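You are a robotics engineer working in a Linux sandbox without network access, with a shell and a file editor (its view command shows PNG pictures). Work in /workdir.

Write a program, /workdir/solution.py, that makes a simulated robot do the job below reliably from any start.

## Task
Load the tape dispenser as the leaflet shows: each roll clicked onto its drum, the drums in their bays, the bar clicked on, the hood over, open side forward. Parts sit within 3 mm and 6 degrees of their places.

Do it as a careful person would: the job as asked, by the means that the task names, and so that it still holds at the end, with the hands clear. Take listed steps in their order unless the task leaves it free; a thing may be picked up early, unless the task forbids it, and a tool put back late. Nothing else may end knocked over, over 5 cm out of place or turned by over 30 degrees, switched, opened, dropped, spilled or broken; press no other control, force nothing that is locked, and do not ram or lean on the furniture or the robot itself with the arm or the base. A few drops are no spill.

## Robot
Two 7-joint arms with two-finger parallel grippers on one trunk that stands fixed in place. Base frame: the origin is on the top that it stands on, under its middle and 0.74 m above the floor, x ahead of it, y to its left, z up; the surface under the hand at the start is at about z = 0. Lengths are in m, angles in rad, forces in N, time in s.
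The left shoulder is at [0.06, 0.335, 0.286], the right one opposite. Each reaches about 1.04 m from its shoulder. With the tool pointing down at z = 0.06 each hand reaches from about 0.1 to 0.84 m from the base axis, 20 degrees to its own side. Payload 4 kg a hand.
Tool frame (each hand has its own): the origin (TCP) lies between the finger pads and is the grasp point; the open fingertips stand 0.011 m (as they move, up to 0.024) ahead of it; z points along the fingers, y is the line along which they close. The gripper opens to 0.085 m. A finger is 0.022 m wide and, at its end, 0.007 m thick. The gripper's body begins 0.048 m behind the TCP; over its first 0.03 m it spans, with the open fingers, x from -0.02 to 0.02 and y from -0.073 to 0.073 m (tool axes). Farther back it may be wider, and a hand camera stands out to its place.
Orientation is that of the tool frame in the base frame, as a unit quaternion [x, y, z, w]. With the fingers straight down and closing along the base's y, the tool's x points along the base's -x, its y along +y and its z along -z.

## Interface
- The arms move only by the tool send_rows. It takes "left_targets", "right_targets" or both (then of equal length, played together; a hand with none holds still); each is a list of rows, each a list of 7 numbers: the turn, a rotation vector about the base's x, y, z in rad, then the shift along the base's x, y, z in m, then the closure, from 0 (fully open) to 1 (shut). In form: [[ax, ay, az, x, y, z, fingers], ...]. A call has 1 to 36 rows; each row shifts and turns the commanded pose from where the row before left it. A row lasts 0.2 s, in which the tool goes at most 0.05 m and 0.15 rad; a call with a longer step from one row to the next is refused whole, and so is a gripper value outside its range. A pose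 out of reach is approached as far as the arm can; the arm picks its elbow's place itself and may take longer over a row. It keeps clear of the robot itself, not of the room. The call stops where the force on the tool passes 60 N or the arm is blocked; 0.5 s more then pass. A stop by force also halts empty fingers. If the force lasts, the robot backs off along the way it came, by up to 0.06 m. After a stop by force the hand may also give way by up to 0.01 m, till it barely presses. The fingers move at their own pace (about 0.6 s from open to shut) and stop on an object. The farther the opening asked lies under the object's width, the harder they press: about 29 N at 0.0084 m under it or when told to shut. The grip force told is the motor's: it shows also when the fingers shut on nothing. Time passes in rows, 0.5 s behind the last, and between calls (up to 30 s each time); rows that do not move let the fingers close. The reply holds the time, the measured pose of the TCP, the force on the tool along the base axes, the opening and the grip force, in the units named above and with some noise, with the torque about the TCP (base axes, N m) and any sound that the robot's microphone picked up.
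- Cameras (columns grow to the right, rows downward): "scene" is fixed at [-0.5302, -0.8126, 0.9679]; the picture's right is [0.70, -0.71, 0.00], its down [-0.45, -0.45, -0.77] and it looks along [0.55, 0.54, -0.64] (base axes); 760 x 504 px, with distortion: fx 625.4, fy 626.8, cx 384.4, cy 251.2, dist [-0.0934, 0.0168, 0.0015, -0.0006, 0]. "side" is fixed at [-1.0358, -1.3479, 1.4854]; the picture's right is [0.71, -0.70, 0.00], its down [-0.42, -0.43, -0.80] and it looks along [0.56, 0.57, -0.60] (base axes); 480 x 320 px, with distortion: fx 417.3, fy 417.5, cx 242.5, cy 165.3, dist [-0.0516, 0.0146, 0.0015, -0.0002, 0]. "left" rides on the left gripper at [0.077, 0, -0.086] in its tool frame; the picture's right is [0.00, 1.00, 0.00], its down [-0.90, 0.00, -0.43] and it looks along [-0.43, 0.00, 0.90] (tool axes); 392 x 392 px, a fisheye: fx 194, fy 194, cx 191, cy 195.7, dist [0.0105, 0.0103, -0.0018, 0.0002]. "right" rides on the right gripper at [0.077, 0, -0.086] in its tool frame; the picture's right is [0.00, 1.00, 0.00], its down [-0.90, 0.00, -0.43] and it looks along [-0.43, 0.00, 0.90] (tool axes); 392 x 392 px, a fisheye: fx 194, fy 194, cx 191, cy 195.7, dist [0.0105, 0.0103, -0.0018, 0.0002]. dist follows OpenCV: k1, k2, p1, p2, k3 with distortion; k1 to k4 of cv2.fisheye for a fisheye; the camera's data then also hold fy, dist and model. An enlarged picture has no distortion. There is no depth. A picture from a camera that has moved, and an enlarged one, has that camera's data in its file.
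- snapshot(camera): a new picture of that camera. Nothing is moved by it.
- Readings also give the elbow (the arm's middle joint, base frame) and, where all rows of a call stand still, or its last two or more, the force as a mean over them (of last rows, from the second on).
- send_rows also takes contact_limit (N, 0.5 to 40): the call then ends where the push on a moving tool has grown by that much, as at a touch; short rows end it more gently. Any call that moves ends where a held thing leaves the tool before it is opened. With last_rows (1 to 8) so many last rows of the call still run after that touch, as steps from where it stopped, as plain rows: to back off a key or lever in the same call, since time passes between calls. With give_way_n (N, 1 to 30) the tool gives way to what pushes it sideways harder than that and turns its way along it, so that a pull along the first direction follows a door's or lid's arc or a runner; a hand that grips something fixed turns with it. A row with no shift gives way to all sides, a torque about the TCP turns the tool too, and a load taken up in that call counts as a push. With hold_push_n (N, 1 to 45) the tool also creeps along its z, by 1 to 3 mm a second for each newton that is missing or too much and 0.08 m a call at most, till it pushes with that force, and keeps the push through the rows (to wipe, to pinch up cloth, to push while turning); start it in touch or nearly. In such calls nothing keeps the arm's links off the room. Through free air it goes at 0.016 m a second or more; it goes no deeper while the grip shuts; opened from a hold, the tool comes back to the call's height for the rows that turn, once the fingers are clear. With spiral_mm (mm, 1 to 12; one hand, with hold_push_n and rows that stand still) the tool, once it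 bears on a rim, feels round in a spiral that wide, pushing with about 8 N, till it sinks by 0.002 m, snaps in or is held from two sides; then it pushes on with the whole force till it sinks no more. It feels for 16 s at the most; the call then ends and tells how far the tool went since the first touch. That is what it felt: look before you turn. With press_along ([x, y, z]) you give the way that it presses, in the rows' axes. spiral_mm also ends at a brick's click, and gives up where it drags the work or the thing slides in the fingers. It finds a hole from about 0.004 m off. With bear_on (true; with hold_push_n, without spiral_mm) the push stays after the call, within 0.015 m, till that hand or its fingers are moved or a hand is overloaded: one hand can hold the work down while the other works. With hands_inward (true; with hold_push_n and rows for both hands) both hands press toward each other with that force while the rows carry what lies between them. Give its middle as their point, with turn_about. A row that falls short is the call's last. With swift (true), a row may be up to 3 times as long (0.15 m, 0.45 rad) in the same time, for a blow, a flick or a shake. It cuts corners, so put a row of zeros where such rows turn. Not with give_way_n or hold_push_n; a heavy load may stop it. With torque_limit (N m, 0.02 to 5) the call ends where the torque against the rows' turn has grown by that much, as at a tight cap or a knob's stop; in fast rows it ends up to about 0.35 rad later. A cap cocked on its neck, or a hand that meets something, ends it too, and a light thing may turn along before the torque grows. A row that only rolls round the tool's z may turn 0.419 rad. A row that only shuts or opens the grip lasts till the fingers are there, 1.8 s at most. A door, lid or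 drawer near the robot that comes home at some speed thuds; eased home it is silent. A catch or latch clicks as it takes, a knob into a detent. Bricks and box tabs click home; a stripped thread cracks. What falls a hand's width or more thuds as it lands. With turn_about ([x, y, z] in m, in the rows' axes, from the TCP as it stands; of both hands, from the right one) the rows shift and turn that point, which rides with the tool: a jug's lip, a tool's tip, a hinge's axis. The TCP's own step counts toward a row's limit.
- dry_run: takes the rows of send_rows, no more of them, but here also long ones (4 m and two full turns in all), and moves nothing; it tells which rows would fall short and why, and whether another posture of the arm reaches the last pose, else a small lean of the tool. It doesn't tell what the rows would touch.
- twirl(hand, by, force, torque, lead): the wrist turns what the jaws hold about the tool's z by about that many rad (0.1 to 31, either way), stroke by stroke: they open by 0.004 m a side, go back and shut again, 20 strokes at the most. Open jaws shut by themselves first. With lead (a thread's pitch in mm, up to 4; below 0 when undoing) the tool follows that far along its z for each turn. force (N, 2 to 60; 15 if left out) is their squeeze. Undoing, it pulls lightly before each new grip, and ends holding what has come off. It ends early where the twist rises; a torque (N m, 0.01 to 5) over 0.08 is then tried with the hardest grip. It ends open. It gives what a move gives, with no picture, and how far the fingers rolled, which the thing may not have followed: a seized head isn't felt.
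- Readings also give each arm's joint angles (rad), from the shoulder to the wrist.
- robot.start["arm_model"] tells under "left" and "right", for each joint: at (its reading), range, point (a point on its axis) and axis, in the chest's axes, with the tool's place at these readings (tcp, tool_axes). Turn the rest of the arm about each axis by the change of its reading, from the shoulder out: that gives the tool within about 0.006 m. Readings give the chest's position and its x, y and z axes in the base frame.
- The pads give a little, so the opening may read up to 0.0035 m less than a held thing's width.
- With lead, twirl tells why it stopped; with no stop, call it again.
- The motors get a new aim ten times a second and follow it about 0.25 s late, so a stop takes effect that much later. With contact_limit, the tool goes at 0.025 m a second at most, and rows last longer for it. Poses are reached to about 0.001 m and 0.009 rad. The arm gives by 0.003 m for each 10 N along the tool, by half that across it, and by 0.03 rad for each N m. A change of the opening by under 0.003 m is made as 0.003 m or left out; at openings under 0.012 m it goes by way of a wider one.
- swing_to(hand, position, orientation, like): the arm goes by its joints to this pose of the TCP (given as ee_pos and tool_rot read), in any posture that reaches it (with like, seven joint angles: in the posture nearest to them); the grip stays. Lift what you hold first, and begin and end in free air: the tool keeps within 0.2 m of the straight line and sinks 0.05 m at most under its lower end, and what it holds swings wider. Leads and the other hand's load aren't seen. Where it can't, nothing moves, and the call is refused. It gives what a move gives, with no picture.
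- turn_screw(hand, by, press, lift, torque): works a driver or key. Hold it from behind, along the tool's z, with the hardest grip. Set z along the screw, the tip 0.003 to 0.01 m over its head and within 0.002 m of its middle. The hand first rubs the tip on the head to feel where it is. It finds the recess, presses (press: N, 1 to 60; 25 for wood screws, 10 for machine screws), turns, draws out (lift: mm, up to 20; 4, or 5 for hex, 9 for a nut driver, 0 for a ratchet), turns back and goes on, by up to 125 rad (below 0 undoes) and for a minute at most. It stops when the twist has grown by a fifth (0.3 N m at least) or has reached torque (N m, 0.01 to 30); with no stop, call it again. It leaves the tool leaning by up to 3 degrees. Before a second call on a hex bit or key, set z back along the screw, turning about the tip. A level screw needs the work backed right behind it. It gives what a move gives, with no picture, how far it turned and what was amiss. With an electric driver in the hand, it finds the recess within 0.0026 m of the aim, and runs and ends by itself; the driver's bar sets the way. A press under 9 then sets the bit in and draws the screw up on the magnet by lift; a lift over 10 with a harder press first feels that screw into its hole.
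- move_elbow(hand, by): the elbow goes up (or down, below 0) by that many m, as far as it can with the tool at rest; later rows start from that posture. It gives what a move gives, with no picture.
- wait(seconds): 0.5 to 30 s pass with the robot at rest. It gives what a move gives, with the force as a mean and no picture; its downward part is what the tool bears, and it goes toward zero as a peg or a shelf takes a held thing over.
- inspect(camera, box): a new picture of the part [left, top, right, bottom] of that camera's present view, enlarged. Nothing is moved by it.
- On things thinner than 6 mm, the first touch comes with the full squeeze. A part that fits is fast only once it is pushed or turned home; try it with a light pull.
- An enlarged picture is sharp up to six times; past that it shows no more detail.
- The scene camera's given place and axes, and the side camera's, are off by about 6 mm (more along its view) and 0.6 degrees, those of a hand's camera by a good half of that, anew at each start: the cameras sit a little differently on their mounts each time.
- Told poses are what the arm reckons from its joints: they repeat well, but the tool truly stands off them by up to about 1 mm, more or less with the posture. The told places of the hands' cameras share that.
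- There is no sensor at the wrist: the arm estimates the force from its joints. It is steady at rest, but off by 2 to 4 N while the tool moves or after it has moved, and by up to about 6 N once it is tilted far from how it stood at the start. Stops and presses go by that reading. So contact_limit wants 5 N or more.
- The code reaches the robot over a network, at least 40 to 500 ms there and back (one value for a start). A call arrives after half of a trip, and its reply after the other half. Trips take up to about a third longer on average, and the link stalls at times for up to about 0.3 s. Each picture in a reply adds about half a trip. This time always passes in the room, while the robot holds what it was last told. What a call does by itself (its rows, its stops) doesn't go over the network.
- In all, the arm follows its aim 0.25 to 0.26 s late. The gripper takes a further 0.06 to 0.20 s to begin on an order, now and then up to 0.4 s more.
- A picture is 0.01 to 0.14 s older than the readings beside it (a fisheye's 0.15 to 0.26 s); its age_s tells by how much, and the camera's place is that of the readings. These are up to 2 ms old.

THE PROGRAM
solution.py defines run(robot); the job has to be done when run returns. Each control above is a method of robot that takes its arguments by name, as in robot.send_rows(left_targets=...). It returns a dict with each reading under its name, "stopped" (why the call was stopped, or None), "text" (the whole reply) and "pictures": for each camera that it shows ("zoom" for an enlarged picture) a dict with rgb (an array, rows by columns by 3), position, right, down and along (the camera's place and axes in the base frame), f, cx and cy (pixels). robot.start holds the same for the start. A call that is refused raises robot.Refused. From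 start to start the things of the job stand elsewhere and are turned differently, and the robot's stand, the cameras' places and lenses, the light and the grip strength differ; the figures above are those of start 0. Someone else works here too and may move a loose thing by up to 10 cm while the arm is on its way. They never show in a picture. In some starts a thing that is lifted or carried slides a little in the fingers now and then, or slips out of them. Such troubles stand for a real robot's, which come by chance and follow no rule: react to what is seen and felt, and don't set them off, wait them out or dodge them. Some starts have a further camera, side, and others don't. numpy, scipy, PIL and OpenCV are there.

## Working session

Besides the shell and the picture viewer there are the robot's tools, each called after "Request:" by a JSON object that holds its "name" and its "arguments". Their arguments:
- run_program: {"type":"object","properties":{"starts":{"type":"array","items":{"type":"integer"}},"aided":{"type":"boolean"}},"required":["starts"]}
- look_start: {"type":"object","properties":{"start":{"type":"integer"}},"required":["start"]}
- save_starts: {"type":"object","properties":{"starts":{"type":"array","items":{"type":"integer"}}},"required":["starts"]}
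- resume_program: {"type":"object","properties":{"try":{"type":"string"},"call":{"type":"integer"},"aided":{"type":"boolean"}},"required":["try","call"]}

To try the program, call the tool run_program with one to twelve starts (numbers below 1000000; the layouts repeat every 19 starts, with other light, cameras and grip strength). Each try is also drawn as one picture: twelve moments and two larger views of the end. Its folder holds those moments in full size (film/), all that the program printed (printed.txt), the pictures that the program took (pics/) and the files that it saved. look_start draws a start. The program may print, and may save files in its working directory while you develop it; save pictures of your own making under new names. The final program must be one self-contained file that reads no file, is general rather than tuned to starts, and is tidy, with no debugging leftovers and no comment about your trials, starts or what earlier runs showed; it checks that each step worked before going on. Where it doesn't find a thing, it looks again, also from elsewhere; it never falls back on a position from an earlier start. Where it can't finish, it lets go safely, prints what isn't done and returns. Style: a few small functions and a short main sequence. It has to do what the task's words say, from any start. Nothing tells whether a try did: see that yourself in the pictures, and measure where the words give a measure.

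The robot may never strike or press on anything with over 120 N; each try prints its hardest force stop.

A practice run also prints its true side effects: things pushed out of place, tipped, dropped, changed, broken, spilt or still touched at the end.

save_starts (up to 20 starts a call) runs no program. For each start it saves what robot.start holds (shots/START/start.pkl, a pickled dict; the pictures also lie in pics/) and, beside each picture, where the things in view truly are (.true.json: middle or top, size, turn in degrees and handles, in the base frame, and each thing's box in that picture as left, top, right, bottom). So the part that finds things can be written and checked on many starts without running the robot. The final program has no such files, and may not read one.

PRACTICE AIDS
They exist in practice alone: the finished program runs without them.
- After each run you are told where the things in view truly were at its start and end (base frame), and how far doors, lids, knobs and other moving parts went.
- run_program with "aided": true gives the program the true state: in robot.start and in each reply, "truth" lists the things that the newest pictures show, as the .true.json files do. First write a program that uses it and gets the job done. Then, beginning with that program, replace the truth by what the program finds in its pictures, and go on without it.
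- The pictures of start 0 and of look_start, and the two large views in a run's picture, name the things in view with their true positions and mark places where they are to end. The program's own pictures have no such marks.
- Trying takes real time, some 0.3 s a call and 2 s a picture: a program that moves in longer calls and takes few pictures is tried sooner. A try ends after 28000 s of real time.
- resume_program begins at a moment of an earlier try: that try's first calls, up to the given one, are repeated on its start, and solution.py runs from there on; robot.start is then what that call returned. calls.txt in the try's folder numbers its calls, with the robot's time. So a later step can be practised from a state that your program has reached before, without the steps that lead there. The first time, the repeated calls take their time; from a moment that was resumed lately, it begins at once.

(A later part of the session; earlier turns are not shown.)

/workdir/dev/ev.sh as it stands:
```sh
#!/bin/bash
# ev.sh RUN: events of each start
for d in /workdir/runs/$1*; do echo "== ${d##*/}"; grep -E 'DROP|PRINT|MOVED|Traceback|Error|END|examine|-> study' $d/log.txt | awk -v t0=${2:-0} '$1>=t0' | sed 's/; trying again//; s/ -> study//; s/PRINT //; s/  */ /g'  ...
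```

Request:
{"name": "run_program", "arguments": {"starts": [140,141,142,143,144,145,146,147], "aided": true}}

```text
start 140: the program ran to its end; ended at 470 s after 205 calls; force stops 0; side effects: none; picture: runs/067_start140/film.png
truly, at the start (base frame, m): bench tape dispenser middle [0.503, 0.004, 0.042], turned 176.0 degrees; yellow drum middle [0.895, -0.035, 0.023], turned 172.0 degrees; red drum middle [0.783, -0.283, 0.025], turned -163.0 degrees; blue drum middle [0.612, 0.19, 0.031], turned -158.0 degrees; clear dust hood middle [0.181, 0.148, 0.068], turned 117.0 degrees; narrow tape roll middle [0.924, 0.185, 0.006], turned 50.0 degrees; medium tape roll middle [0.736, 0.251, 0.012], turned 100.0 degrees; wide tape roll middle [0.011, 0.123, 0.018], turned -154.0 degrees; tape rest bar middle [0.319, 0.084, 0.006], turned -104.0 degrees; leaflet middle [0.459, -0.248, 0.133], turned -173.0 degrees
truly, at the end (base frame, m): bench tape dispenser middle [0.503, 0.004, 0.042], turned 176.0 degrees; yellow drum middle [0.895, -0.035, 0.023], turned 172.0 degrees; red drum middle [0.783, -0.283, 0.025], turned -163.0 degrees; blue drum middle [0.612, 0.19, 0.031], turned -158.0 degrees; clear dust hood middle [0.503, -0.011, 0.082], turned 175.0 degrees; narrow tape roll middle [0.924, 0.185, 0.006], turned 50.0 degrees; medium tape roll middle [0.736, 0.251, 0.012], turned 100.0 degrees; wide tape roll middle [-0.039, 0.117, 0.018], turned -130.0 degrees; tape rest bar middle [0.319, 0.084, 0.006], turned -104.0 degrees; leaflet middle [0.459, -0.248, 0.133], turned -173.0 degrees; loading board middle [0.794, -0.021, 0.007], turned 172.0 degrees
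troubles 2

start 141: the program ran to its end; ended at 537 s after 226 calls; force stops 0; side effects: feed hood was dropped, not set down; picture: runs/067_start141/film.png
truly, at the start (base frame, m): bench tape dispenser middle [0.321, -0.28, 0.042], turned 176.0 degrees; yellow drum middle [0.396, 0.127, 0.023], turned -90.0 degrees; red drum middle [0.397, 0.025, 0.029], turned -90.0 degrees; blue drum middle [0.397, -0.077, 0.035], turned -90.0 degrees; clear dust hood middle [0.369, -0.561, 0.068], turned -5.0 degrees; narrow tape roll middle [0.121, 0.1, 0.006], turned -51.0 degrees; medium tape roll middle [0.238, -0.073, 0.012], turned 120.0 degrees; wide tape roll middle [0.157, -0.468, 0.018], turned 29.0 degrees; tape rest bar middle [0.172, -0.734, 0.006], turned -130.0 degrees; loading board middle [0.397, 0.025, 0.007], turned -90.0 degrees; leaflet middle [0.598, -0.307, 0.133], turned -89.0 degrees; sealed tape carton middle [0.61, 0.23, 0.055], turned -84.0 degrees
truly, at the end (base frame, m): bench tape dispenser middle [0.321, -0.28, 0.042], turned 176.0 degrees; yellow drum middle [0.396, 0.127, 0.023], turned -90.0 degrees; red drum middle [0.397, 0.025, 0.029], turned -90.0 degrees; blue drum middle [0.397, -0.077, 0.035], turned -90.0 degrees; clear dust hood middle [0.319, -0.297, 0.082], turned 176.0 degrees; narrow tape roll middle [0.121, 0.1, 0.006], turned -51.0 degrees; medium tape roll middle [0.238, -0.073, 0.012], turned 120.0 degrees; wide tape roll middle [0.157, -0.468, 0.018], turned 29.0 degrees; tape rest bar middle [0.172, -0.736, 0.006], turned -130.0 degrees; leaflet middle [0.598, -0.307, 0.133], turned -89.0 degrees; loading board middle [0.397, 0.025, 0.007], turned -90.0 degrees
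troubles 3

start 142: the program ran to its end; ended at 470 s after 193 calls; force stops 0; side effects: none; picture: runs/067_start142/film.png
truly, at the start (base frame, m): bench tape dispenser middle [0.355, 0.132, 0.042], turned 179.0 degrees; yellow drum middle [0.355, 0.492, 0.023], turned -90.0 degrees; red drum middle [0.523, 0.401, 0.025], turned -57.0 degrees; blue drum middle [0.246, 0.343, 0.031], turned -116.0 degrees; clear dust hood middle [0.351, -0.086, 0.068], turned -91.0 degrees; narrow tape roll middle [0.128, 0.521, 0.006], turned -116.0 degrees; medium tape roll middle [0.094, 0.168, 0.012], turned 132.0 degrees; wide tape roll middle [0.126, -0.036, 0.018], turned 99.0 degrees; tape rest bar middle [0.253, -0.294, 0.006], turned -48.0 degrees; leaflet middle [0.598, 0.071, 0.133], turned -90.0 degrees; loading board middle [0.355, 0.39, 0.007], turned -90.0 degrees
truly, at the end (base frame, m): bench tape dispenser middle [0.355, 0.132, 0.042], turned 179.0 degrees; yellow drum middle [0.355, 0.492, 0.023], turned -90.0 degrees; red drum middle [0.523, 0.401, 0.025], turned -57.0 degrees; blue drum middle [0.246, 0.343, 0.031], turned -116.0 degrees; clear dust hood middle [0.355, 0.115, 0.082], turned 178.0 degrees; narrow tape roll middle [0.128, 0.521, 0.006], turned -116.0 degrees; medium tape roll middle [0.094, 0.168, 0.012], turned 132.0 degrees; wide tape roll middle [0.126, -0.036, 0.018], turned 99.0 degrees; tape rest bar middle [0.253, -0.294, 0.006], turned -48.0 degrees; leaflet middle [0.606, 0.073, 0.133], turned -88.0 degrees; loading board middle [0.355, 0.39, 0.007], turned -90.0 degrees
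troubles 1

start 143: the program ran to its end; ended at 521 s after 234 calls; force stops 0; side effects: none; picture: runs/067_start143/film.png
truly, at the start (base frame, m): bench tape dispenser middle [0.245, 0.057, 0.042], turned -53.0 degrees; yellow drum middle [0.42, 0.48, 0.023], turned -89.0 degrees; red drum middle [0.421, 0.378, 0.029], turned -89.0 degrees; blue drum middle [0.422, 0.277, 0.035], turned -89.0 degrees; clear dust hood middle [0.36, -0.2, 0.068], turned 147.0 degrees; narrow tape roll middle [0.108, 0.448, 0.006], turned 174.0 degrees; medium tape roll middle [0.168, 0.317, 0.012], turned -86.0 degrees; wide tape roll middle [0.085, -0.195, 0.018], turned -143.0 degrees; tape rest bar middle [0.328, -0.372, 0.006], turned 26.0 degrees; loading board middle [0.421, 0.378, 0.007], turned -89.0 degrees; leaflet middle [0.588, 0.115, 0.133], turned -90.0 degrees; sealed tape carton middle [0.61, 0.63, 0.055], turned -84.0 degrees
truly, at the end (base frame, m): bench tape dispenser middle [0.245, 0.057, 0.042], turned -53.0 degrees; yellow drum middle [0.42, 0.48, 0.023], turned -89.0 degrees; red drum middle [0.421, 0.378, 0.029], turned -89.0 degrees; blue drum middle [0.422, 0.277, 0.035], turned -89.0 degrees; clear dust hood middle [0.258, 0.066, 0.082], turned -53.0 degrees; narrow tape roll middle [0.108, 0.448, 0.006], turned 174.0 degrees; medium tape roll middle [0.168, 0.317, 0.012], turned -86.0 degrees; wide tape roll middle [0.085, -0.195, 0.018], turned -143.0 degrees; tape rest bar middle [0.328, -0.372, 0.006], turned 26.0 degrees; leaflet middle [0.588, 0.115, 0.133], turned -90.0 degrees; loading board middle [0.421, 0.378, 0.007], turned -89.0 degrees
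troubles 3

start 144: the program ran to its end; ended at 544 s after 234 calls; force stops 0; side effects: none; picture: runs/067_start144/film.png
truly, at the start (base frame, m): bench tape dispenser middle [0.291, 0.298, 0.042], turned -88.0 degrees; yellow drum middle [0.361, 0.729, 0.023], turned -82.0 degrees; red drum middle [0.376, 0.628, 0.029], turned -82.0 degrees; blue drum middle [0.39, 0.527, 0.035], turned -82.0 degrees; clear dust hood middle [0.435, -0.03, 0.068], turned -13.0 degrees; narrow tape roll middle [0.105, 0.714, 0.006], turned -133.0 degrees; medium tape roll middle [0.158, 0.557, 0.012], turned 46.0 degrees; wide tape roll middle [0.213, 0.069, 0.018], turned 66.0 degrees; tape rest bar middle [0.172, -0.101, 0.006], turned 4.0 degrees; loading board middle [0.376, 0.628, 0.007], turned -82.0 degrees; leaflet middle [0.588, 0.33, 0.133], turned -97.0 degrees
truly, at the end (base frame, m): bench tape dispenser middle [0.291, 0.298, 0.042], turned -88.0 degrees; yellow drum middle [0.361, 0.729, 0.023], turned -82.0 degrees; red drum middle [0.376, 0.628, 0.029], turned -82.0 degrees; blue drum middle [0.39, 0.527, 0.035], turned -82.0 degrees; clear dust hood middle [0.307, 0.299, 0.082], turned -88.0 degrees; narrow tape roll middle [0.105, 0.714, 0.006], turned -133.0 degrees; medium tape roll middle [0.158, 0.557, 0.012], turned 46.0 degrees; wide tape roll middle [0.205, 0.071, 0.018], turned 66.0 degrees; tape rest bar middle [0.172, -0.101, 0.006], turned 4.0 degrees; leaflet middle [0.588, 0.33, 0.133], turned -97.0 degrees; loading board middle [0.376, 0.628, 0.007], turned -82.0 degrees
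troubles 2

start 145: the program ran to its end; ended at 565 s after 241 calls; force stops 0; side effects: none; picture: runs/067_start145/film.png
truly, at the start (base frame, m): bench tape dispenser middle [0.219, 0.088, 0.042], turned 173.0 degrees; yellow drum middle [0.364, 0.53, 0.023], turned -92.0 degrees; red drum middle [0.196, 0.55, 0.025], turned -99.0 degrees; blue drum middle [0.356, 0.326, 0.035], turned -92.0 degrees; clear dust hood middle [0.354, -0.144, 0.068], turned -86.0 degrees; narrow tape roll middle [0.213, 0.336, 0.006], turned -139.0 degrees; medium tape roll middle [0.023, 0.19, 0.012], turned -89.0 degrees; wide tape roll middle [0.224, -0.086, 0.018], turned -13.0 degrees; tape rest bar middle [0.211, -0.26, 0.006], turned 66.0 degrees; loading board middle [0.36, 0.428, 0.007], turned -92.0 degrees; leaflet middle [0.577, 0.182, 0.133], turned -96.0 degrees; sealed tape carton middle [0.61, 0.63, 0.055], turned -84.0 degrees
truly, at the end (base frame, m): bench tape dispenser middle [0.219, 0.088, 0.042], turned 173.0 degrees; yellow drum middle [0.364, 0.53, 0.023], turned -92.0 degrees; red drum middle [0.196, 0.55, 0.025], turned -99.0 degrees; blue drum middle [0.356, 0.326, 0.035], turned -92.0 degrees; clear dust hood middle [0.217, 0.073, 0.082], turned 173.0 degrees; narrow tape roll middle [0.213, 0.336, 0.006], turned -139.0 degrees; medium tape roll middle [0.023, 0.19, 0.012], turned -89.0 degrees; wide tape roll middle [0.224, -0.086, 0.018], turned -13.0 degrees; tape rest bar middle [0.211, -0.26, 0.006], turned 66.0 degrees; loading board middle [0.36, 0.428, 0.007], turned -92.0 degrees; leaflet middle [0.577, 0.184, 0.133], turned -96.0 degrees
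troubles 2

start 146: the program ran to its end; ended at 494 s after 187 calls; force stops 0; side effects: none; picture: runs/067_start146/film.png
truly, at the start (base frame, m): bench tape dispenser middle [0.225, 0.008, 0.042], turned 8.0 degrees; yellow drum middle [0.37, 0.411, 0.023], turned -93.0 degrees; red drum middle [0.406, 0.057, 0.025], turned 16.0 degrees; blue drum middle [0.358, 0.207, 0.035], turned -93.0 degrees; clear dust hood middle [0.448, -0.298, 0.068], turned -86.0 degrees; narrow tape roll middle [0.199, 0.349, 0.006], turned 144.0 degrees; medium tape roll middle [0.12, 0.185, 0.012], turned -64.0 degrees; wide tape roll middle [0.321, -0.264, 0.018], turned -95.0 degrees; tape rest bar middle [0.211, -0.413, 0.006], turned 121.0 degrees; leaflet middle [0.603, 0.036, 0.133], turned -87.0 degrees; loading board middle [0.364, 0.309, 0.007], turned -93.0 degrees
truly, at the end (base frame, m): bench tape dispenser middle [0.225, 0.008, 0.042], turned 8.0 degrees; yellow drum middle [0.37, 0.411, 0.023], turned -93.0 degrees; red drum middle [0.406, 0.057, 0.025], turned 16.0 degrees; blue drum middle [0.358, 0.207, 0.035], turned -93.0 degrees; clear dust hood middle [0.223, 0.024, 0.082], turned 8.0 degrees; narrow tape roll middle [0.199, 0.349, 0.006], turned 144.0 degrees; medium tape roll middle [0.12, 0.185, 0.012], turned -64.0 degrees; wide tape roll middle [0.321, -0.264, 0.018], turned -95.0 degrees; tape rest bar middle [0.211, -0.413, 0.006], turned 121.0 degrees; loading board middle [0.364, 0.309, 0.007], turned -93.0 degrees; leaflet middle [0.603, 0.036, 0.133], turned -87.0 degrees
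troubles 1

start 147: the program ran to its end; ended at 519 s after 233 calls; force stops 0; side effects: none; picture: runs/067_start147/film.png
truly, at the start (base frame, m): bench tape dispenser middle [0.37, -0.01, 0.042], turned -86.0 degrees; yellow drum middle [0.377, 0.415, 0.023], turned -82.0 degrees; red drum middle [0.391, 0.314, 0.029], turned -82.0 degrees; blue drum middle [0.214, 0.11, 0.031], turned -118.0 degrees; clear dust hood middle [0.419, -0.241, 0.068], turned 96.0 degrees; narrow tape roll middle [0.19, 0.393, 0.006], turned -79.0 degrees; medium tape roll middle [0.014, 0.199, 0.012], turned -1.0 degrees; wide tape roll middle [0.181, -0.051, 0.018], turned 49.0 degrees; tape rest bar middle [0.267, -0.501, 0.006], turned 93.0 degrees; leaflet middle [0.603, -0.012, 0.133], turned -88.0 degrees; loading board middle [0.391, 0.314, 0.007], turned -82.0 degrees
truly, at the end (base frame, m): bench tape dispenser middle [0.37, -0.01, 0.042], turned -86.0 degrees; yellow drum middle [0.377, 0.415, 0.023], turned -82.0 degrees; red drum middle [0.391, 0.314, 0.029], turned -82.0 degrees; blue drum middle [0.214, 0.11, 0.031], turned -118.0 degrees; clear dust hood middle [0.385, -0.008, 0.082], turned -86.0 degrees; narrow tape roll middle [0.19, 0.393, 0.006], turned -79.0 degrees; medium tape roll middle [0.014, 0.199, 0.012], turned -1.0 degrees; wide tape roll middle [0.181, -0.051, 0.018], turned 49.0 degrees; tape rest bar middle [0.267, -0.501, 0.006], turned 93.0 degrees; leaflet middle [0.613, -0.007, 0.133], turned -86.0 degrees; loading board middle [0.391, 0.314, 0.007], turned -82.0 degrees
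troubles 2
```

```bash
cd /workdir; ls runs | tail -12; dev/ev.sh 067 2>&1 | cut -c1-220 | head -120
```

```text
066_start1006
066_start135
066_start136
066_start137
067_start140
067_start141
067_start142
067_start143
067_start144
067_start145
067_start146
067_start147
== 067_start140

 221.9 DROP hood 22.95866855771773
 224.7 the hood slipped out
 263.1 examine hood [0.1 0.11 0.05] T T
 383.5 the dispenser isn't where it was T
 470.2 END cpu 110.350938406 rss 533
== 067_start141

 215.8 DROP hood -24.834170109169804
 218.7 the hood slipped out
 263.6 examine hood [ 0.31 -0.61 0.07] T
 309.0 DROP hood -18.603107719216148
 311.9 the hood slipped out
 347.8 examine hood [ 0.38 -0.65 0.07] T
 394.4 DROP hood -19.237185513373163
 397.3 the hood slipped out
 433.4 examine hood [ 0.35 -0.74 0.07] T
 536.5 END cpu 99.142219075 rss 374
== 067_start142

 247.0 DROP hood 20.700639479798564
 249.8 the hood slipped out
 253.3 MOVED leaflet [8. 2. 0.]
 285.6 examine hood [ 0.47 -0.11 0.05] T T
 470.2 END cpu 152.910251745 rss 530
== 067_start143

 209.0 the hood slipped out T
 239.2 DROP hood -18.519007523460708
 241.9 the hood slipped out
 273.2 examine hood [ 0.38 -0.18 0.07] T
 323.1 DROP hood 19.98953620659915
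 325.8 the hood slipped out
 355.4 examine hood [ 0.26 -0.25 0.05] T T
 521.3 END cpu 137.566328432 rss 535
== 067_start144

 210.6 DROP hood -24.634159267145048
 213.4 the hood slipped out
 247.3 examine hood [ 0.35 -0.07 0.07] T
 294.6 DROP hood 18.61950007854466
 297.4 the hood slipped out
 332.8 examine hood [0.31 0.12 0.05] T T
 543.5 END cpu 136.859407396 rss 532
== 067_start145

 223.9 DROP hood -26.975930515589535
 226.8 the hood slipped out
 263.0 examine hood [ 0.3 -0.12 0.07] T
 313.8 DROP hood 21.391130100541353
 316.6 the hood slipped out
 322.9 MOVED leaflet [0. 2. 0.]
 350.8 examine hood [ 0.49 -0.13 0.05] T T
 564.6 END cpu 161.66492499 rss 535
== 067_start146

 253.2 DROP hood 20.914611937364626
 256.4 the hood slipped out
 296.1 examine hood [ 0.58 -0.29 0.05] T T
 493.9 END cpu 118.977762756 rss 534
== 067_start147

 241.2 DROP hood -22.16391906258171
 244.0 the hood slipped out
 246.8 MOVED leaflet [3. 1. 0.]
 283.2 examine hood [ 0.48 -0.25 0.07] T
 326.1 DROP hood -24.621770483338565
 328.9 the hood slipped out
 331.9 MOVED leaflet [7. 4. 0.]
 365.2 examine hood [ 0.46 -0.3 0.05] T T
 519.2 END cpu 152.405462494 rss 536
```

```bash
cd /workdir; cat mk.sh; cat dev/ev.sh; wc -l src/*.py; cat dev/hoodrun.py
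```

```text
#!/bin/bash
cd /workdir; if [ "$1" = final ]; then cat src/*.py > solution.py; else cat src/*.py dev/hook.py > solution.py; fi
if [ "$1" = drop ]; then sed -i "s/^#DROP/_DROP=lambda t: $2/" solution.py; fi
python3 -m py_compile solution.py && (python3 -m pyflakes solution.py 2>/dev/null | head); wc -l solution.py
#!/bin/bash
# ev.sh RUN: events of each start
for d in /workdir/runs/$1*; do echo "== ${d##*/}"; grep -E 'DROP|PRINT|MOVED|Traceback|Error|END|examine|-> study' $d/log.txt | awk -v t0=${2:-0} '$1>=t0' | sed 's/; trying again//; s/ -> study//; s/PRINT //; s/  */ /g' | awk '{ if ($2=="True"||$2=="False") {if (last!="") printf " %s", substr($2,1,1)} else {printf "\n%s", substr($0,1,90); last=$2} }'; echo; done
   297 src/a_shapes.py
   112 src/b_arm.py
   163 src/c_vision.py
   139 src/d_search.py
   138 src/e_things.py
   282 src/f_hand.py
   476 src/g_look.py
   542 src/h_job.py
  2149 total

_pick0=pick
def pick(bench,thing,goal):
    up=thing.pose[2,2]>0.9
    if not up and not _S.get('toppled'):
        _S['toppled']=1; return slide_clear(bench,thing,goal)
    _pick0(bench,thing,goal)
    if thing.kind=='hood' and up and not _S.get('toppled') and _S.get('nd',0)<3:
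        _S['nd']=_S.get('nd',0)+1; h=next(h for h in bench.hands if h.load); felt=h.felt
        a=_R.choice([-1,1])*_R.uniform(16,27)*DEG; p=frame(h.pose[:3,3])
        h.move(p@spin(a,thing.pose[:3,0])@inverse(p)@h.pose)
        _log('DROP hood',a/DEG); h.felt=felt
        bench.state.update(bench.robot.send_rows(**{h.side+'_targets':[[0]*6+[.5]]*3+[[0]*6+[1]]*4})); h.check_load()
def _run(robot):
    b=Bench(robot); insist(b,get_bearings); insist(b,survey); fit_hood(b); clear_hands(b)
```

```bash
cd /workdir; for s in 140 142 147; do echo == $s; grep -nE 'slide_clear|slide_ends|DROP|PRINT|MOVED|STOP' runs/067_start$s/log.txt | cut -c1-160 | head -30; done; cat src/h_job.py
```

```text
== 140
146:  221.9 DROP hood 22.95866855771773
147:  224.7 PRINT the hood slipped out; trying again
197:  290.3 slide_clear [0.1  0.1  0.06]
203:  306.8 slide_ends 
204:  306.8  -> slide_ends 18
206:  338.0  -> slide_clear [0.24 0.25 0.06]
249:  383.5 PRINT the dispenser isn't where it was; trying again
== 142
158:  247.0 DROP hood 20.700639479798564
159:  249.8 PRINT the hood slipped out; trying again
162:  253.3   MOVED leaflet [8. 2. 0.]
210:  307.1 slide_clear [ 0.47 -0.11  0.06]
216:  330.1 slide_ends 
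217:  330.1  -> slide_ends 42
219:  372.7  -> slide_clear [ 0.32 -0.11  0.06]
== 147
156:  241.2 DROP hood -22.16391906258171
157:  244.0 PRINT the hood slipped out; trying again
160:  246.8   MOVED leaflet [3. 1. 0.]
211:  326.1 DROP hood -24.621770483338565
212:  328.9 PRINT the hood slipped out; trying again
215:  331.9   MOVED leaflet [7. 4. 0.]
263:  388.4 slide_clear [ 0.46 -0.3   0.06]
269:  406.8 slide_ends 
270:  406.8  -> slide_ends 166
272:  447.9  -> slide_clear [ 0.42 -0.39  0.06]
# ---------------------------------------------------------------- picking and placing

LIFT = 0.13
REGRASP_COST = 5.0
PICK_WAYS = (0.05 * Z, LIFT * Z)
NUDGES = np.array([(0, 0, 0), (1, 0, 0), (-1, 0, 0), (0, 1, 0), (0, -1, 0), (2, 0.7, 0), (-2, -0.7, 0),
                   (-0.7, 2, 0), (0.7, -2, 0)]) * MM


def grasp_costs(hand, thing):
    """For each grasp, the cost of taking the thing from where it lies, and the posture over it."""
    tools = thing.pose @ np.array([grasp.tool for grasp in thing.grasps])
    usable = (tools[:, 2, 2] < -0.3) & (np.abs(tools[:, 2, 1]) < 0.2)
    cost, joints = np.full(len(tools), np.inf), np.zeros((len(tools), 7))
    room = Room(hand, [thing], other_arm=False)
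    for opening in {grasp.opening for grasp in thing.grasps}:
        some = usable & [grasp.opening == opening for grasp in thing.grasps]
        if some.any():
            cost[some], joints[some] = room.rate(tools[some], hand_balls(opening), PICK_WAYS)
    return cost + [grasp.cost + 1.3 * thing.slips * grasp.within for grasp in thing.grasps], joints


def off_diagonal(drum, tools):
    """0 where the fingers close midway between a drum's spokes, 1 where they close along a spoke."""
    closing = tools[..., :3, 1] @ drum.pose[:3, :3]
    return (closing[..., 0] ** 2 - closing[..., 1] ** 2) ** 2


def goal_costs(hand, thing, grasps, goal):
    """Costs and postures, by grasp and by pose of the goal, of bringing the thing there."""
    tools = (goal.base.pose @ np.array(goal.poses))[None] @ np.array([grasp.tool for grasp in grasps])[:, None]
    cost, joints = np.full(tools.shape[:2], np.inf), np.zeros((*tools.shape[:2], 7))
    room, ways = Room(hand, [thing], other_arm=False), (goal.stages[0] / 2 * Z, goal.stages[0] * Z)
    least = -4 * MM if len(grasps) == 1 else -1 * MM
    for opening in {grasp.opening for grasp in grasps}:
        some = (tools[..., 2, 2] < -0.3) & np.array([[grasp.opening == opening] for grasp in grasps])
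        if some.any():
            cost[some], joints[some] = room.rate(tools[some], hand_balls(opening - 4 * MM), ways, least)
    return cost + 10 * thing.soft * off_diagonal(goal.base, tools), joints


def reaching_costs(hand, thing, pose, grasps, giver_balls=MAST[:0]):
    """For each grasp, the cost of coming to the thing along the fingers, and the posture before it."""
    room = Room(hand, [thing], other_arm=False, extra=giver_balls)
    tools = pose @ np.array([grasp.tool for grasp in grasps])
    cost, joints = np.full(len(tools), np.inf), np.zeros((len(tools), 7))
    for opening in {grasp.opening for grasp in grasps}:
        some = np.array([grasp.opening == opening and (grasp.in_air or not len(giver_balls)) for grasp in grasps])
        if some.any():
            cost[some], joints[some] = room.rate(tools[some], hand_balls(opening), (-0.045 * Z, -0.09 * Z),
                                                 least=8 * MM, in_tool=True, upright=0.1)
    return cost + [grasp.cost for grasp in grasps], joints


def direct_costs(bench, thing, goal):
    return {hand: goal_costs(hand, thing, thing.grasps, goal)[0].min(1) for hand in bench.hands}


def detour_cost(hand, direct):
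    """The cost of going on to the goal with a new grasp, of the other hand or of the same."""
    return min(REGRASP_COST + direct[hand.other].min(), 2 * REGRASP_COST + direct[hand].min())


def onward_costs(bench, thing, goal):
    """By hand and grasp, the cost of going on to the goal, if there is one."""
    if goal is None:
        return dict.fromkeys(bench.hands, 0)
    direct = direct_costs(bench, thing, goal)
    return {hand: np.minimum(direct[hand], detour_cost(hand, direct)) for hand in bench.hands}


def best_pick(bench, thing, onward):
    """The cheapest way to take the thing: its cost, the hand, the grasp and the posture over it."""
    choices = []
    for hand in bench.hands:
        cost, joints = grasp_costs(hand, thing)
        cost += onward[hand]
        choices.append((cost.min(), hand, thing.grasps[cost.argmin()], joints[cost.argmin()]))
    return min(choices, key=lambda choice: choice[0])


def cost_if(bench, moved, pose, thing, goal):
    """What it would cost to take a thing to its goal, if it or another lay somewhere else."""
    real, moved.pose = moved.pose, pose
    cost = best_pick(bench, thing, onward_costs(bench, thing, goal))[0]
    moved.pose = real
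    return cost


def close_in(bench, hand, thing, grasp, way, distances):
    """Comes to a grasp from one side, looking at the thing at each distance, and shuts the fingers."""
    for distance in distances:
        expected = thing.pose
        hand.reach(frame(distance * way) @ thing.pose @ grasp.tool, speed=0.015)
        seen = locate(bench, hand, thing, KNOWN * (2, 2, 2, 2, 2, 3), LOOSE, TUMBLED)
        if not seen or apart(expected, thing.pose)[0] > 3 * MM + 0.1 * distance:
            thing.sure = False
            hand.shunned += [hand.pose] * (thing.clarity < 1)
            raise Trouble(f"the {thing.name} isn't where it was")
    hand.reach(frame(0.016 * way) @ thing.pose @ grasp.tool)
    hand.reach(thing.pose @ grasp.tool, speed=0.004, contact_limit=7)
    hand.take_hold(thing, grasp)


def slide_ends(hand, count=1500):
    """Tool poses in the open to which the load can be slid over the table in one straight move, the nearest first."""
    room, carried, spot = Room(hand), hand.carried(), hand.pose[:3, 3]
    slides = RANDOM.uniform(-1, 1, (count, 2, 3)) * [(0.22, 0.22, 0), (0, 0, 2)]
    joints, gaps = np.tile(hand.joints, (count, 1)), room.gaps(hand.joints[None], carried)[0]
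    for share in np.linspace(0, 1, 13)[1:] ** 1.5:
        tools = frame(spot + share * slides[:, 0], share * slides[:, 1]) @ frame(-spot) @ hand.pose
        reached, fine = hand.chain.solve(tools, joints)
        least, gaps = np.minimum(gaps - MM, 0.012), room.gaps(reached, carried)[0]
        free = fine & (gaps > least) & (np.abs(reached - joints).max(1) < 0.5)
        if not free.any():
            return []
        slides, tools, joints, gaps = slides[free], tools[free], reached[free], gaps[free]
    order = np.argsort(np.linalg.norm(slides[:, 0] + 0.05 * slides[:, 1], axis=1) - 3 * gaps)
    return [tools[k] for k in order
            if gaps[k] > 0.02 and hand.bench.on_table(carry(tools[k] @ hand.grip, hand.load.middle), 0.16)]


def slide_clear(bench, hood, goal):
    """Slides a toppled hood by a side wall to where its knob can be taken."""
    grasps, choices = wall_grasps(), []
    for hand in bench.hands:
        cost, joints = reaching_costs(hand, hood, hood.pose, grasps)
        choices.append((cost.min(), hand, grasps[cost.argmin()], joints[cost.argmin()]))
    cost, hand, grasp, joints = min(choices, key=lambda choice: choice[0])
    hood.sure = False
    if cost == np.inf:
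        raise Trouble("no way to get hold of the hood")
    hand.set_opening(grasp.opening)
    travel(hand, joints)
    close_in(bench, hand, hood, grasp, -(hood.pose @ grasp.tool)[:3, 2], (0.09, 0.035))
    hand.shunned.append(hand.pose)
    if ends := slide_ends(hand)[:60:3]:
        end = min(ends, key=lambda tool: cost_if(bench, hood, tool @ hand.grip, hood, goal))
        hand.move(end, speed=0.005, contact_limit=12)
    hand.let_go(grasp.opening)
    hand.reach(hand.pose @ frame(-0.09 * Z), speed=0.012)
    rise(bench)


def pick(bench, thing, goal):
    """Takes a thing up; or, if it is hemmed in, the part that is in the way."""
    cost, hand, grasp, joints = best_pick(bench, thing, onward_costs(bench, thing, goal))
    if cost == np.inf:
        for other in bench.parts():
            if goal and other not in (thing, goal.base) and cost_if(bench, other, None, thing, goal) < np.inf:
                return pick(bench, other, None)
        if thing.lies_toppled(thing.pose):
            return slide_clear(bench, thing, goal)
        thing.sure = False
        raise Trouble(f"no way to carry the {thing.name} to its place")
    hand.set_opening(grasp.opening)
    travel(hand, joints)
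    close_in(bench, hand, thing, grasp, Z, (LIFT, 0.04))
    bench.sounds = ""
    hand.reach(raised(hand.pose, 0.02), speed=0.005)
    hand.reach(raised(hand.pose, LIFT - 0.02), speed=0.015)
    if thing.kind == "hood" and thing.pose[2, 2] < 0.9:
        locate_swung(bench, hand)


def meeting_poses(giver):
    """Tool poses in which a hand holds its load out to the other."""
    toward = np.sign(giver.other.chain.points[0, 1])
    poses = []
    for x, y, z in itertools.product((0.27, 0.38, 0.5), (-0.16, 0, 0.16), (0.24, 0.36)):
        for bearing, slope in itertools.product((40, 80), (0, 45, 80)):
            pointing = carry(spin(toward * bearing * DEG) @ spin(slope * DEG, Y), X)
            poses += [axes_frame(unit(np.cross(Z, pointing)), pointing, (x, y, z)) @ roll for roll in QUARTERS]
    return np.array(poses)


def meeting_posture(giver, onward):
    """The posture in which a hand's load is best taken over by the other hand."""
    tools, plans = meeting_poses(giver), []
    room = Room(giver, other_arm=False)
    cost, joints = room.rate(tools, giver.carried(), (-0.07 * Z,), least=0.03, in_tool=True, upright=0.1)
    for k in np.argsort(cost + RANDOM.uniform(0, 0.7, len(cost))):
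        if cost[k] == np.inf or len(plans) > 24 and min(plan[0] for plan in plans) < np.inf:
            break
        posture = giver.chain.solve(tools[k:k + 1], joints[k])[0]
        body = giver.chain.balls(posture, hand_balls(giver.opening))[0]
        taking = reaching_costs(giver.other, giver.load, tools[k] @ giver.grip, giver.load.grasps, body)[0]
        plans.append((cost[k] + (taking + onward).min(), posture[0]))
    total, posture = min(plans, key=lambda plan: plan[0], default=(np.inf, None))
    if total == np.inf:
        raise Trouble(f"no way to pass the {giver.load.name} from hand to hand")
    return posture


def hand_over(bench, giver, goal):
    thing, taker = giver.load, giver.other
    onward = onward_costs(bench, thing, goal)[taker]
    posture = meeting_posture(giver, onward)
    travel(giver, posture)
    locate_load(bench, giver)
    cost, joints = reaching_costs(taker, thing, thing.pose, thing.grasps, giver.body())
    k = np.argmin(cost + onward)
    grasp, meeting = thing.grasps[k], giver.pose
    try:
        if cost[k] + onward[k] == np.inf:
            raise Trouble(f"the {thing.name} is held out badly")
        taker.set_opening(grasp.opening)
        if not follow(taker, joints[k]):
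            travel(taker, joints[k])
            if not follow(giver, posture):
                raise Trouble("the hands can't meet")
        close_in(bench, taker, thing, grasp, -(thing.pose @ grasp.tool)[:3, 2], (0.09, 0.035))
    except Trouble:
        giver.shunned.append(meeting)
        if np.linalg.norm(taker.pose[:3, 3] - thing.centre) < 0.1:
            taker.move(taker.pose @ frame(-0.07 * Z), speed=0.012)
        raise
    giver.let_go(giver.width + 0.02)
    giver.reach(giver.pose @ frame(-0.07 * Z), speed=0.012)


def held_grasp(hand):
    return hand.grasp._replace(tool=inverse(hand.grip))


def sink(hand, target, slack):
    """Goes down till something is touched; tells whether the tool came within slack of the target."""
    for limit in (6, 8):
        hand.move(raised(target, -1 * MM), speed=0.0025, contact_limit=limit)
        hand.check_load()
        if hand.pose[2, 3] - target[2, 3] < slack:
            return True
    return False


def take_aim(bench, hand, goal, place, first):
    """Looks at the load and at its base, and lines them up; gives the tool's pose for the place."""
    if not locate_load(bench, hand) and first:
        raise Trouble(f"the {hand.load.name} can't be made out in the hand")
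    if not locate_base(bench, hand, goal.base) and first:
        goal.base.sure = False
        raise Trouble(f"the {goal.base.name} isn't where it was")
    target = goal.base.pose @ place @ inverse(hand.grip)
    for _ in range(3):
        off = carry(target @ hand.grip, hand.load.probes) - carry(hand.load.pose, hand.load.probes)
        if np.abs(off[:, :2]).max() > 0.45 * MM:
            hand.move(raised(target, -off[:, 2].mean()), speed=0.005)
    return target


def lower(bench, hand, goal, place):
    """Lowers the load stage by stage. Where it catches on an edge, it is tried a little to the side."""
    stages, nudges = list(goal.stages[1:]), list(NUDGES)
    hand.reach(raised(goal.base.pose @ place @ inverse(hand.grip), goal.stages[0]))
    while stages:
        target = take_aim(bench, hand, goal, frame(nudges[0]) @ place, stages[0] == goal.stages[1])
        height = hand.pose[2, 3]
        if sink(hand, raised(target, stages[0]), goal.slack):
            stages.pop(0)
            continue
        hand.move(raised(hand.pose, min(height - hand.pose[2, 3], 0.014)), speed=0.005)
        nudges.pop(0)
        if not nudges:
            hand.shunned.append(hand.pose)
            raise Trouble(f"the {hand.load.name} catches on something")


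def back_off(hand, grasp):
    hand.let_go(grasp.opening - 4 * MM)
    hand.reach(raised(hand.pose, 0.03), speed=0.006)
    hand.reach(raised(hand.pose, 0.065))


def put(bench, hand, goal):
    """Sets the load in its place, lets go, and looks where it has come to lie."""
    thing, grasp = hand.load, held_grasp(hand)
    cost, joints = goal_costs(hand, thing, [grasp], goal)
    k = np.argmin(cost[0])
    travel(hand, joints[0, k])
    lower(bench, hand, goal, goal.poses[k])
    if grasp.within:
        sink(hand, raised(hand.pose, 10 * MM - 2 * thing.middle[2]), 4 * MM)
    thing.sure = False
    back_off(hand, grasp)
    thing.pose = goal.base.pose @ goal.poses[k]
    falls = (9 * MM - 2 * thing.middle[2], -2 * MM) if thing.soft else (0,)
    thing.sure = locate(bench, hand, thing, KNOWN * (1, 1, 2, 4, 4, 4), LOOSE, TUMBLED, TUMBLED, heights=falls)


def free_places(bench, thing, rest):
    """Some poses on the table, in the leaflet's frame, and how much room the thing has in each."""
    spots = lattice(np.arange(-0.5, 0.51, 0.04), np.arange(-0.5, -0.17, 0.04), 0)
    places = np.array([frame(spot) @ turn @ rest for spot in spots for turn in yaws(45)])
    taken = [carry(t.pose, t.shape.skin) for t in bench.things.values() if t.pose is not None and t is not thing]
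    taken += [hand.chain.column[:, :3] for hand in bench.hands] + [MAST[:1, :3]]
    outlines = carry(bench.things["leaflet"].pose @ places, thing.probes[::3])
    room = cKDTree(np.vstack(taken)[:, :2]).query(outlines[..., :2], distance_upper_bound=0.1)[0].min(1).clip(0, 0.1)
    best = np.argsort(-room * RANDOM.uniform(0.3, 1, len(room)))[:300]
    return places[best], room[best]


def set_down(bench, hand, goal=None):
    """Lays the load on a free part of the table, from where it can be taken on to the goal.

    Tells whether there is such a place.
    """
    thing, grasp, leaflet = hand.load, held_grasp(hand), bench.things["leaflet"]
    rest = thing.rests[0][0] @ max(thing.twins, key=lambda twin: (thing.pose @ twin)[2, 2])
    if goal is None and (rest @ grasp.tool)[2, 2] > -0.3:
        rest = thing.shape.on_table(spin(np.pi, X) @ hand.grip)
    places, room = free_places(bench, thing, rest)
    cost, joints = (values[0] for values in goal_costs(hand, thing, [grasp], Goal(leaflet, places, (LIFT,), 0)))
    cost += 8 * np.exp(-room / 0.03) + 3 * apart(leaflet.pose @ places, thing.pose)[0]
    tried = [k for k in np.argsort(cost + RANDOM.uniform(0, 2, len(cost)))[:16] if cost[k] < np.inf]
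    if not tried:
        return False
    k = min(tried, key=lambda k: cost[k] + 2 * (cost_if(bench, thing, leaflet.pose @ places[k], thing, goal)))
    travel(hand, joints[k])
    locate_load(bench, hand)
    target = leaflet.pose @ places[k] @ inverse(hand.grip)
    hand.reach(raised(target, 0.06))
    sink(hand, raised(target, -4 * MM), 7 * MM)
    back_off(hand, grasp)
    thing.sure = locate(bench, hand, thing, LYING, TUMBLED)
    return True


def rise(bench):
    """Takes both hands up out of the things."""
    for hand in bench.hands:
        lowest = carry(hand.pose, hand.carried()[:, :3])[:, 2].min()
        if lowest < bench.floor:
            hand.move(raised(hand.pose, bench.floor + 0.01 - lowest), speed=0.012)


def offsets(thing, goal):
    """How far the thing is from the nearest pose of the goal: sideways, upward, and in angle."""
    places = goal.base.pose @ np.array(goal.poses)
    shift, angle = thing.centre - carry(places, thing.middle), apart(places, thing.pose)[1]
    k = np.argmin(np.linalg.norm(shift, axis=1) + 0.03 * angle)
    if len(goal.poses) > 8:
        angle[k] = np.arccos(np.clip(places[k, :3, 2] @ thing.pose[:3, 2], -1, 1))
    return np.linalg.norm(shift[k, :2]), shift[k, 2], angle[k]


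def is_at(thing, goal, side=3 * MM, height=2.8 * MM, angle=5 * DEG):
    return thing.sure and bool(np.all(np.abs(offsets(thing, goal)) < (side, height, angle)))


def pass_on(bench, hand, goal, stuck):
    """Puts the load in its place, or takes it anew where that is the better way."""
    thing = hand.load
    cost = goal_costs(hand, thing, [held_grasp(hand)], goal)[0].min()
    needs_turning = thing.kind == "drum" or thing.kind == "bar" and hand.grip[2, 2] > -0.3
    if cost < detour_cost(hand, direct_costs(bench, thing, goal)) + 1 and not stuck:
        put(bench, hand, goal)
    elif needs_turning or not set_down(bench, hand, goal):
        hand_over(bench, hand, goal)


def bring(bench, thing, goal, done):
    """Works on a thing till it is in its place, whatever it takes: finding, picking, passing, putting."""
    setbacks = 0
    for _ in range(24):
        holder = next((hand for hand in bench.hands if hand.load), None)
        try:
            if holder and holder.load is not thing:
                set_down(bench, holder)
            elif not goal.base.sure:
                find(bench, goal.base)
                if goal.base.pose[2, 2] < 0.97:
                    raise Missing(f"the {goal.base.name} has fallen over")
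            elif holder:
                pass_on(bench, holder, goal, setbacks % 4 == 3)
            elif lost := [part for part in (thing, *bench.parts()) if not part.sure]:
                find(bench, lost[0])
            elif not done():
                pick(bench, thing, goal)
            else:
                return
            setbacks += setbacks % 4 == 3
        except Missing:
            raise
        except Trouble as trouble:
            print(f"{trouble}; trying again")
            setbacks += 1
            rise(bench)
    raise Trouble(f"the {thing.name} wouldn't go into its place")


def touch(bench, thing, base, place, presses):
    """Sets the fingertips on a thing; gives the hand, and how far over its place the thing was felt."""
    tools, choices = base.pose @ place @ np.array([grasp.tool for grasp in presses]), []
    for hand in bench.hands:
        room = Room(hand, [thing, base], other_arm=False)
        cost, joints = room.rate(tools, hand_balls(presses[0].opening), PICK_WAYS)
        cost += [grasp.cost for grasp in presses] + 0.3 * thing.soft * off_diagonal(base, tools)
        choices.append((cost.min(), hand, presses[cost.argmin()], joints[cost.argmin()]))
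    cost, hand, grasp, joints = min(choices, key=lambda choice: choice[0])
    if cost == np.inf:
        raise Trouble(f"no way to press on the {thing.name}")
    hand.set_opening(grasp.opening)
    travel(hand, joints)
    hand.reach(raised(hand.pose, -0.05))
    if not locate_base(bench, hand, base):
        base.sure = thing.sure = False
        raise Trouble(f"the {base.name} isn't where it was")
    target = base.pose @ place @ grasp.tool
    hand.reach(raised(target, 0.045))
    sink(hand, raised(target, -6 * MM), 10 * MM)
    return hand, hand.pose[2, 3] - target[2, 3]


def press(bench, thing, base, place, presses):
    """Presses a thing home on its base; tells whether it clicked."""
    hand, _ = touch(bench, thing, base, place, presses)
    for force in (24, 34, 42):
        if "snap" not in bench.sounds:
            hand.send([np.zeros(6)] * 5, hold_push_n=force, press_along=[0, 0, -1])
    hand.reach(raised(hand.pose, 0.09))
    return "snap" in bench.sounds


def insist(bench, step, *arguments):
    """Does a step, and does it again if it goes wrong."""
    for tries_left in range(3, -1, -1):
        try:
            return step(bench, *arguments)
        except Trouble as trouble:
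            if not tries_left:
                raise
            print(f"{trouble}; beginning the step anew")
            clear_hands(bench)


def clear_hands(bench):
    rise(bench)
    for hand in bench.hands:
        for _ in range(3):
            try:
                if hand.load:
                    set_down(bench, hand)
            except Trouble as trouble:
                print(trouble)
            rise(bench)


# ---------------------------------------------------------------- the job

IN_HOLE = (5 * MM, 6 * MM, 6 * DEG)


def hole_goal(board, x):
    places = [frame((x * MM, 0, HOLE_FLOOR * MM)) @ turn for turn in yaws(15)]
    return Goal(board, places, (0.11, 0.018, 0), 3 * MM)


def stand_in_board(bench, drum, roll, presses):
    """Sees to it that the drum stands in a hole of the board where the roll can be pressed on."""
    board, choices = bench.things["board"], []
    for thing in (board, drum, roll):
        if not thing.sure:
            find(bench, thing)
    for x in HOLES_X:
        goal = hole_goal(board, x)
        hole, there = board.pose @ goal.poses[0], is_at(drum, goal, *IN_HOLE)
        if there or all(np.linalg.norm((t.centre - hole[:3, 3])[:2]) > 0.075 for t in bench.parts() if t is not drum):
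            tools = hole @ np.array([grasp.tool for grasp in presses])
            cost = min(Room(hand, [drum, roll], False).rate(tools, hand_balls(presses[0].opening), PICK_WAYS)[0].min()
                       for hand in bench.hands)
            choices.append((min(cost, 50) - 4 * there, x))
    if not choices:
        raise Trouble("no hole of the board is free")
    goal = hole_goal(board, min(choices)[1])
    bring(bench, drum, goal, lambda: is_at(drum, goal, *IN_HOLE))


def load_drum(bench, colour):
    """Clicks the roll onto its drum, which from then on count as one thing."""
    width = ROLL_WIDTH[colour]
    drum, roll, loaded = map(bench.things.get, (f"{colour} drum", f"{width} mm roll", f"loaded {colour} drum"))
    stand_in_board(bench, drum, roll, rim_presses(width))
    places = [frame((ROLL_SEAT + width - 8) * MM * Z) @ turn @ twin for turn in yaws(15) for twin in roll.twins]
    goal = Goal(drum, places, (0.1, 0.016, 0), 4 * MM)
    bring(bench, roll, goal, lambda: is_at(roll, goal, 5.5 * MM, width * MM, 13 * DEG))
    if not press(bench, roll, drum, np.eye(4), rim_presses(width)):
        drum.sure = roll.sure = bench.things["board"].sure = False
        raise Trouble(f"the {roll.name} didn't click")
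    loaded.pose, loaded.sure, loaded.identified = drum.pose, True, True
    for part in (drum, roll):
        part.pose, part.sure = None, False


def fill_bay(bench, colour):
    half = (ROLL_SEAT + ROLL_WIDTH[colour] / 2) * MM
    seat = frame((BAY_X[colour] * MM - half, AXLE_Y * MM, AXLE_Z * MM), np.pi / 2 * Y)
    goal = Goal(bench.things["dispenser"], [seat @ turn for turn in yaws(10)], (0.11, 0.026, 0), 2.5 * MM)
    loaded = bench.things[f"loaded {colour} drum"]
    if not loaded.identified:
        load_drum(bench, colour)
    bring(bench, loaded, goal, lambda: is_at(loaded, goal))


def fit_bar(bench):
    """Clicks the bar on. Its faces look alike, but it clicks only the right way up."""
    bar, seat = bench.things["bar"], frame((0, POST_Y * MM, (POST_Z + 6) * MM))
    goal = Goal(bench.things["dispenser"], [seat @ turn for turn in QUARTERS[::2]], (0.085, 0.02, 0), 6 * MM)
    bring(bench, bar, goal, lambda: is_at(bar, goal, height=6 * MM))
    if not press(bench, bar, goal.base, raised(seat, 6 * MM), bar_presses()):
        bar.pose = bar.pose @ bar.twins[1]
        raise Trouble("the bar didn't click, and is to be turned over")
    goal.base.shape.join(bar.shape, seat)
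    bar.pose, bar.sure = None, False


def feels_seated(bench, hood):
    """Feels for the top of the knob, as pictures of the clear hood can't tell whether it stands on a lug."""
    hand, height = touch(bench, hood, hood, np.eye(4), knob_presses())
    hood.pose = raised(hood.pose, height)
    hand.reach(raised(hand.pose, 0.09))
    return carry(hood.pose, KNOB_TOP * MM * Z)[2] < (PLATE_Z + KNOB_TOP + 2) * MM


def fit_hood(bench):
    hood, seat = bench.things["hood"], frame((0, AXLE_Y * MM, PLATE_Z * MM))
    goal = Goal(bench.things["dispenser"], [seat], (0.12, 0.078, 0.014, -0.005), 7.5 * MM)
    bring(bench, hood, goal, lambda: is_at(hood, goal, 5 * MM, 9 * MM, 6 * DEG) and feels_seated(bench, hood))


def run(robot):
    bench = Bench(robot)
    steps = {"finding the dispenser": (get_bearings,), "finding the parts": (survey,),
             **{f"the {colour} drum with its roll": (fill_bay, colour) for colour in ROLL_WIDTH},
             "the bar": (fit_bar,), "the hood": (fit_hood,)}
    for name in list(steps):
        try:
            insist(bench, *steps[name])
        except Trouble as trouble:
            print(f"Giving up: {trouble}. Not done: {', '.join(steps)}.")
            break
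        del steps[name]
    clear_hands(bench)
```

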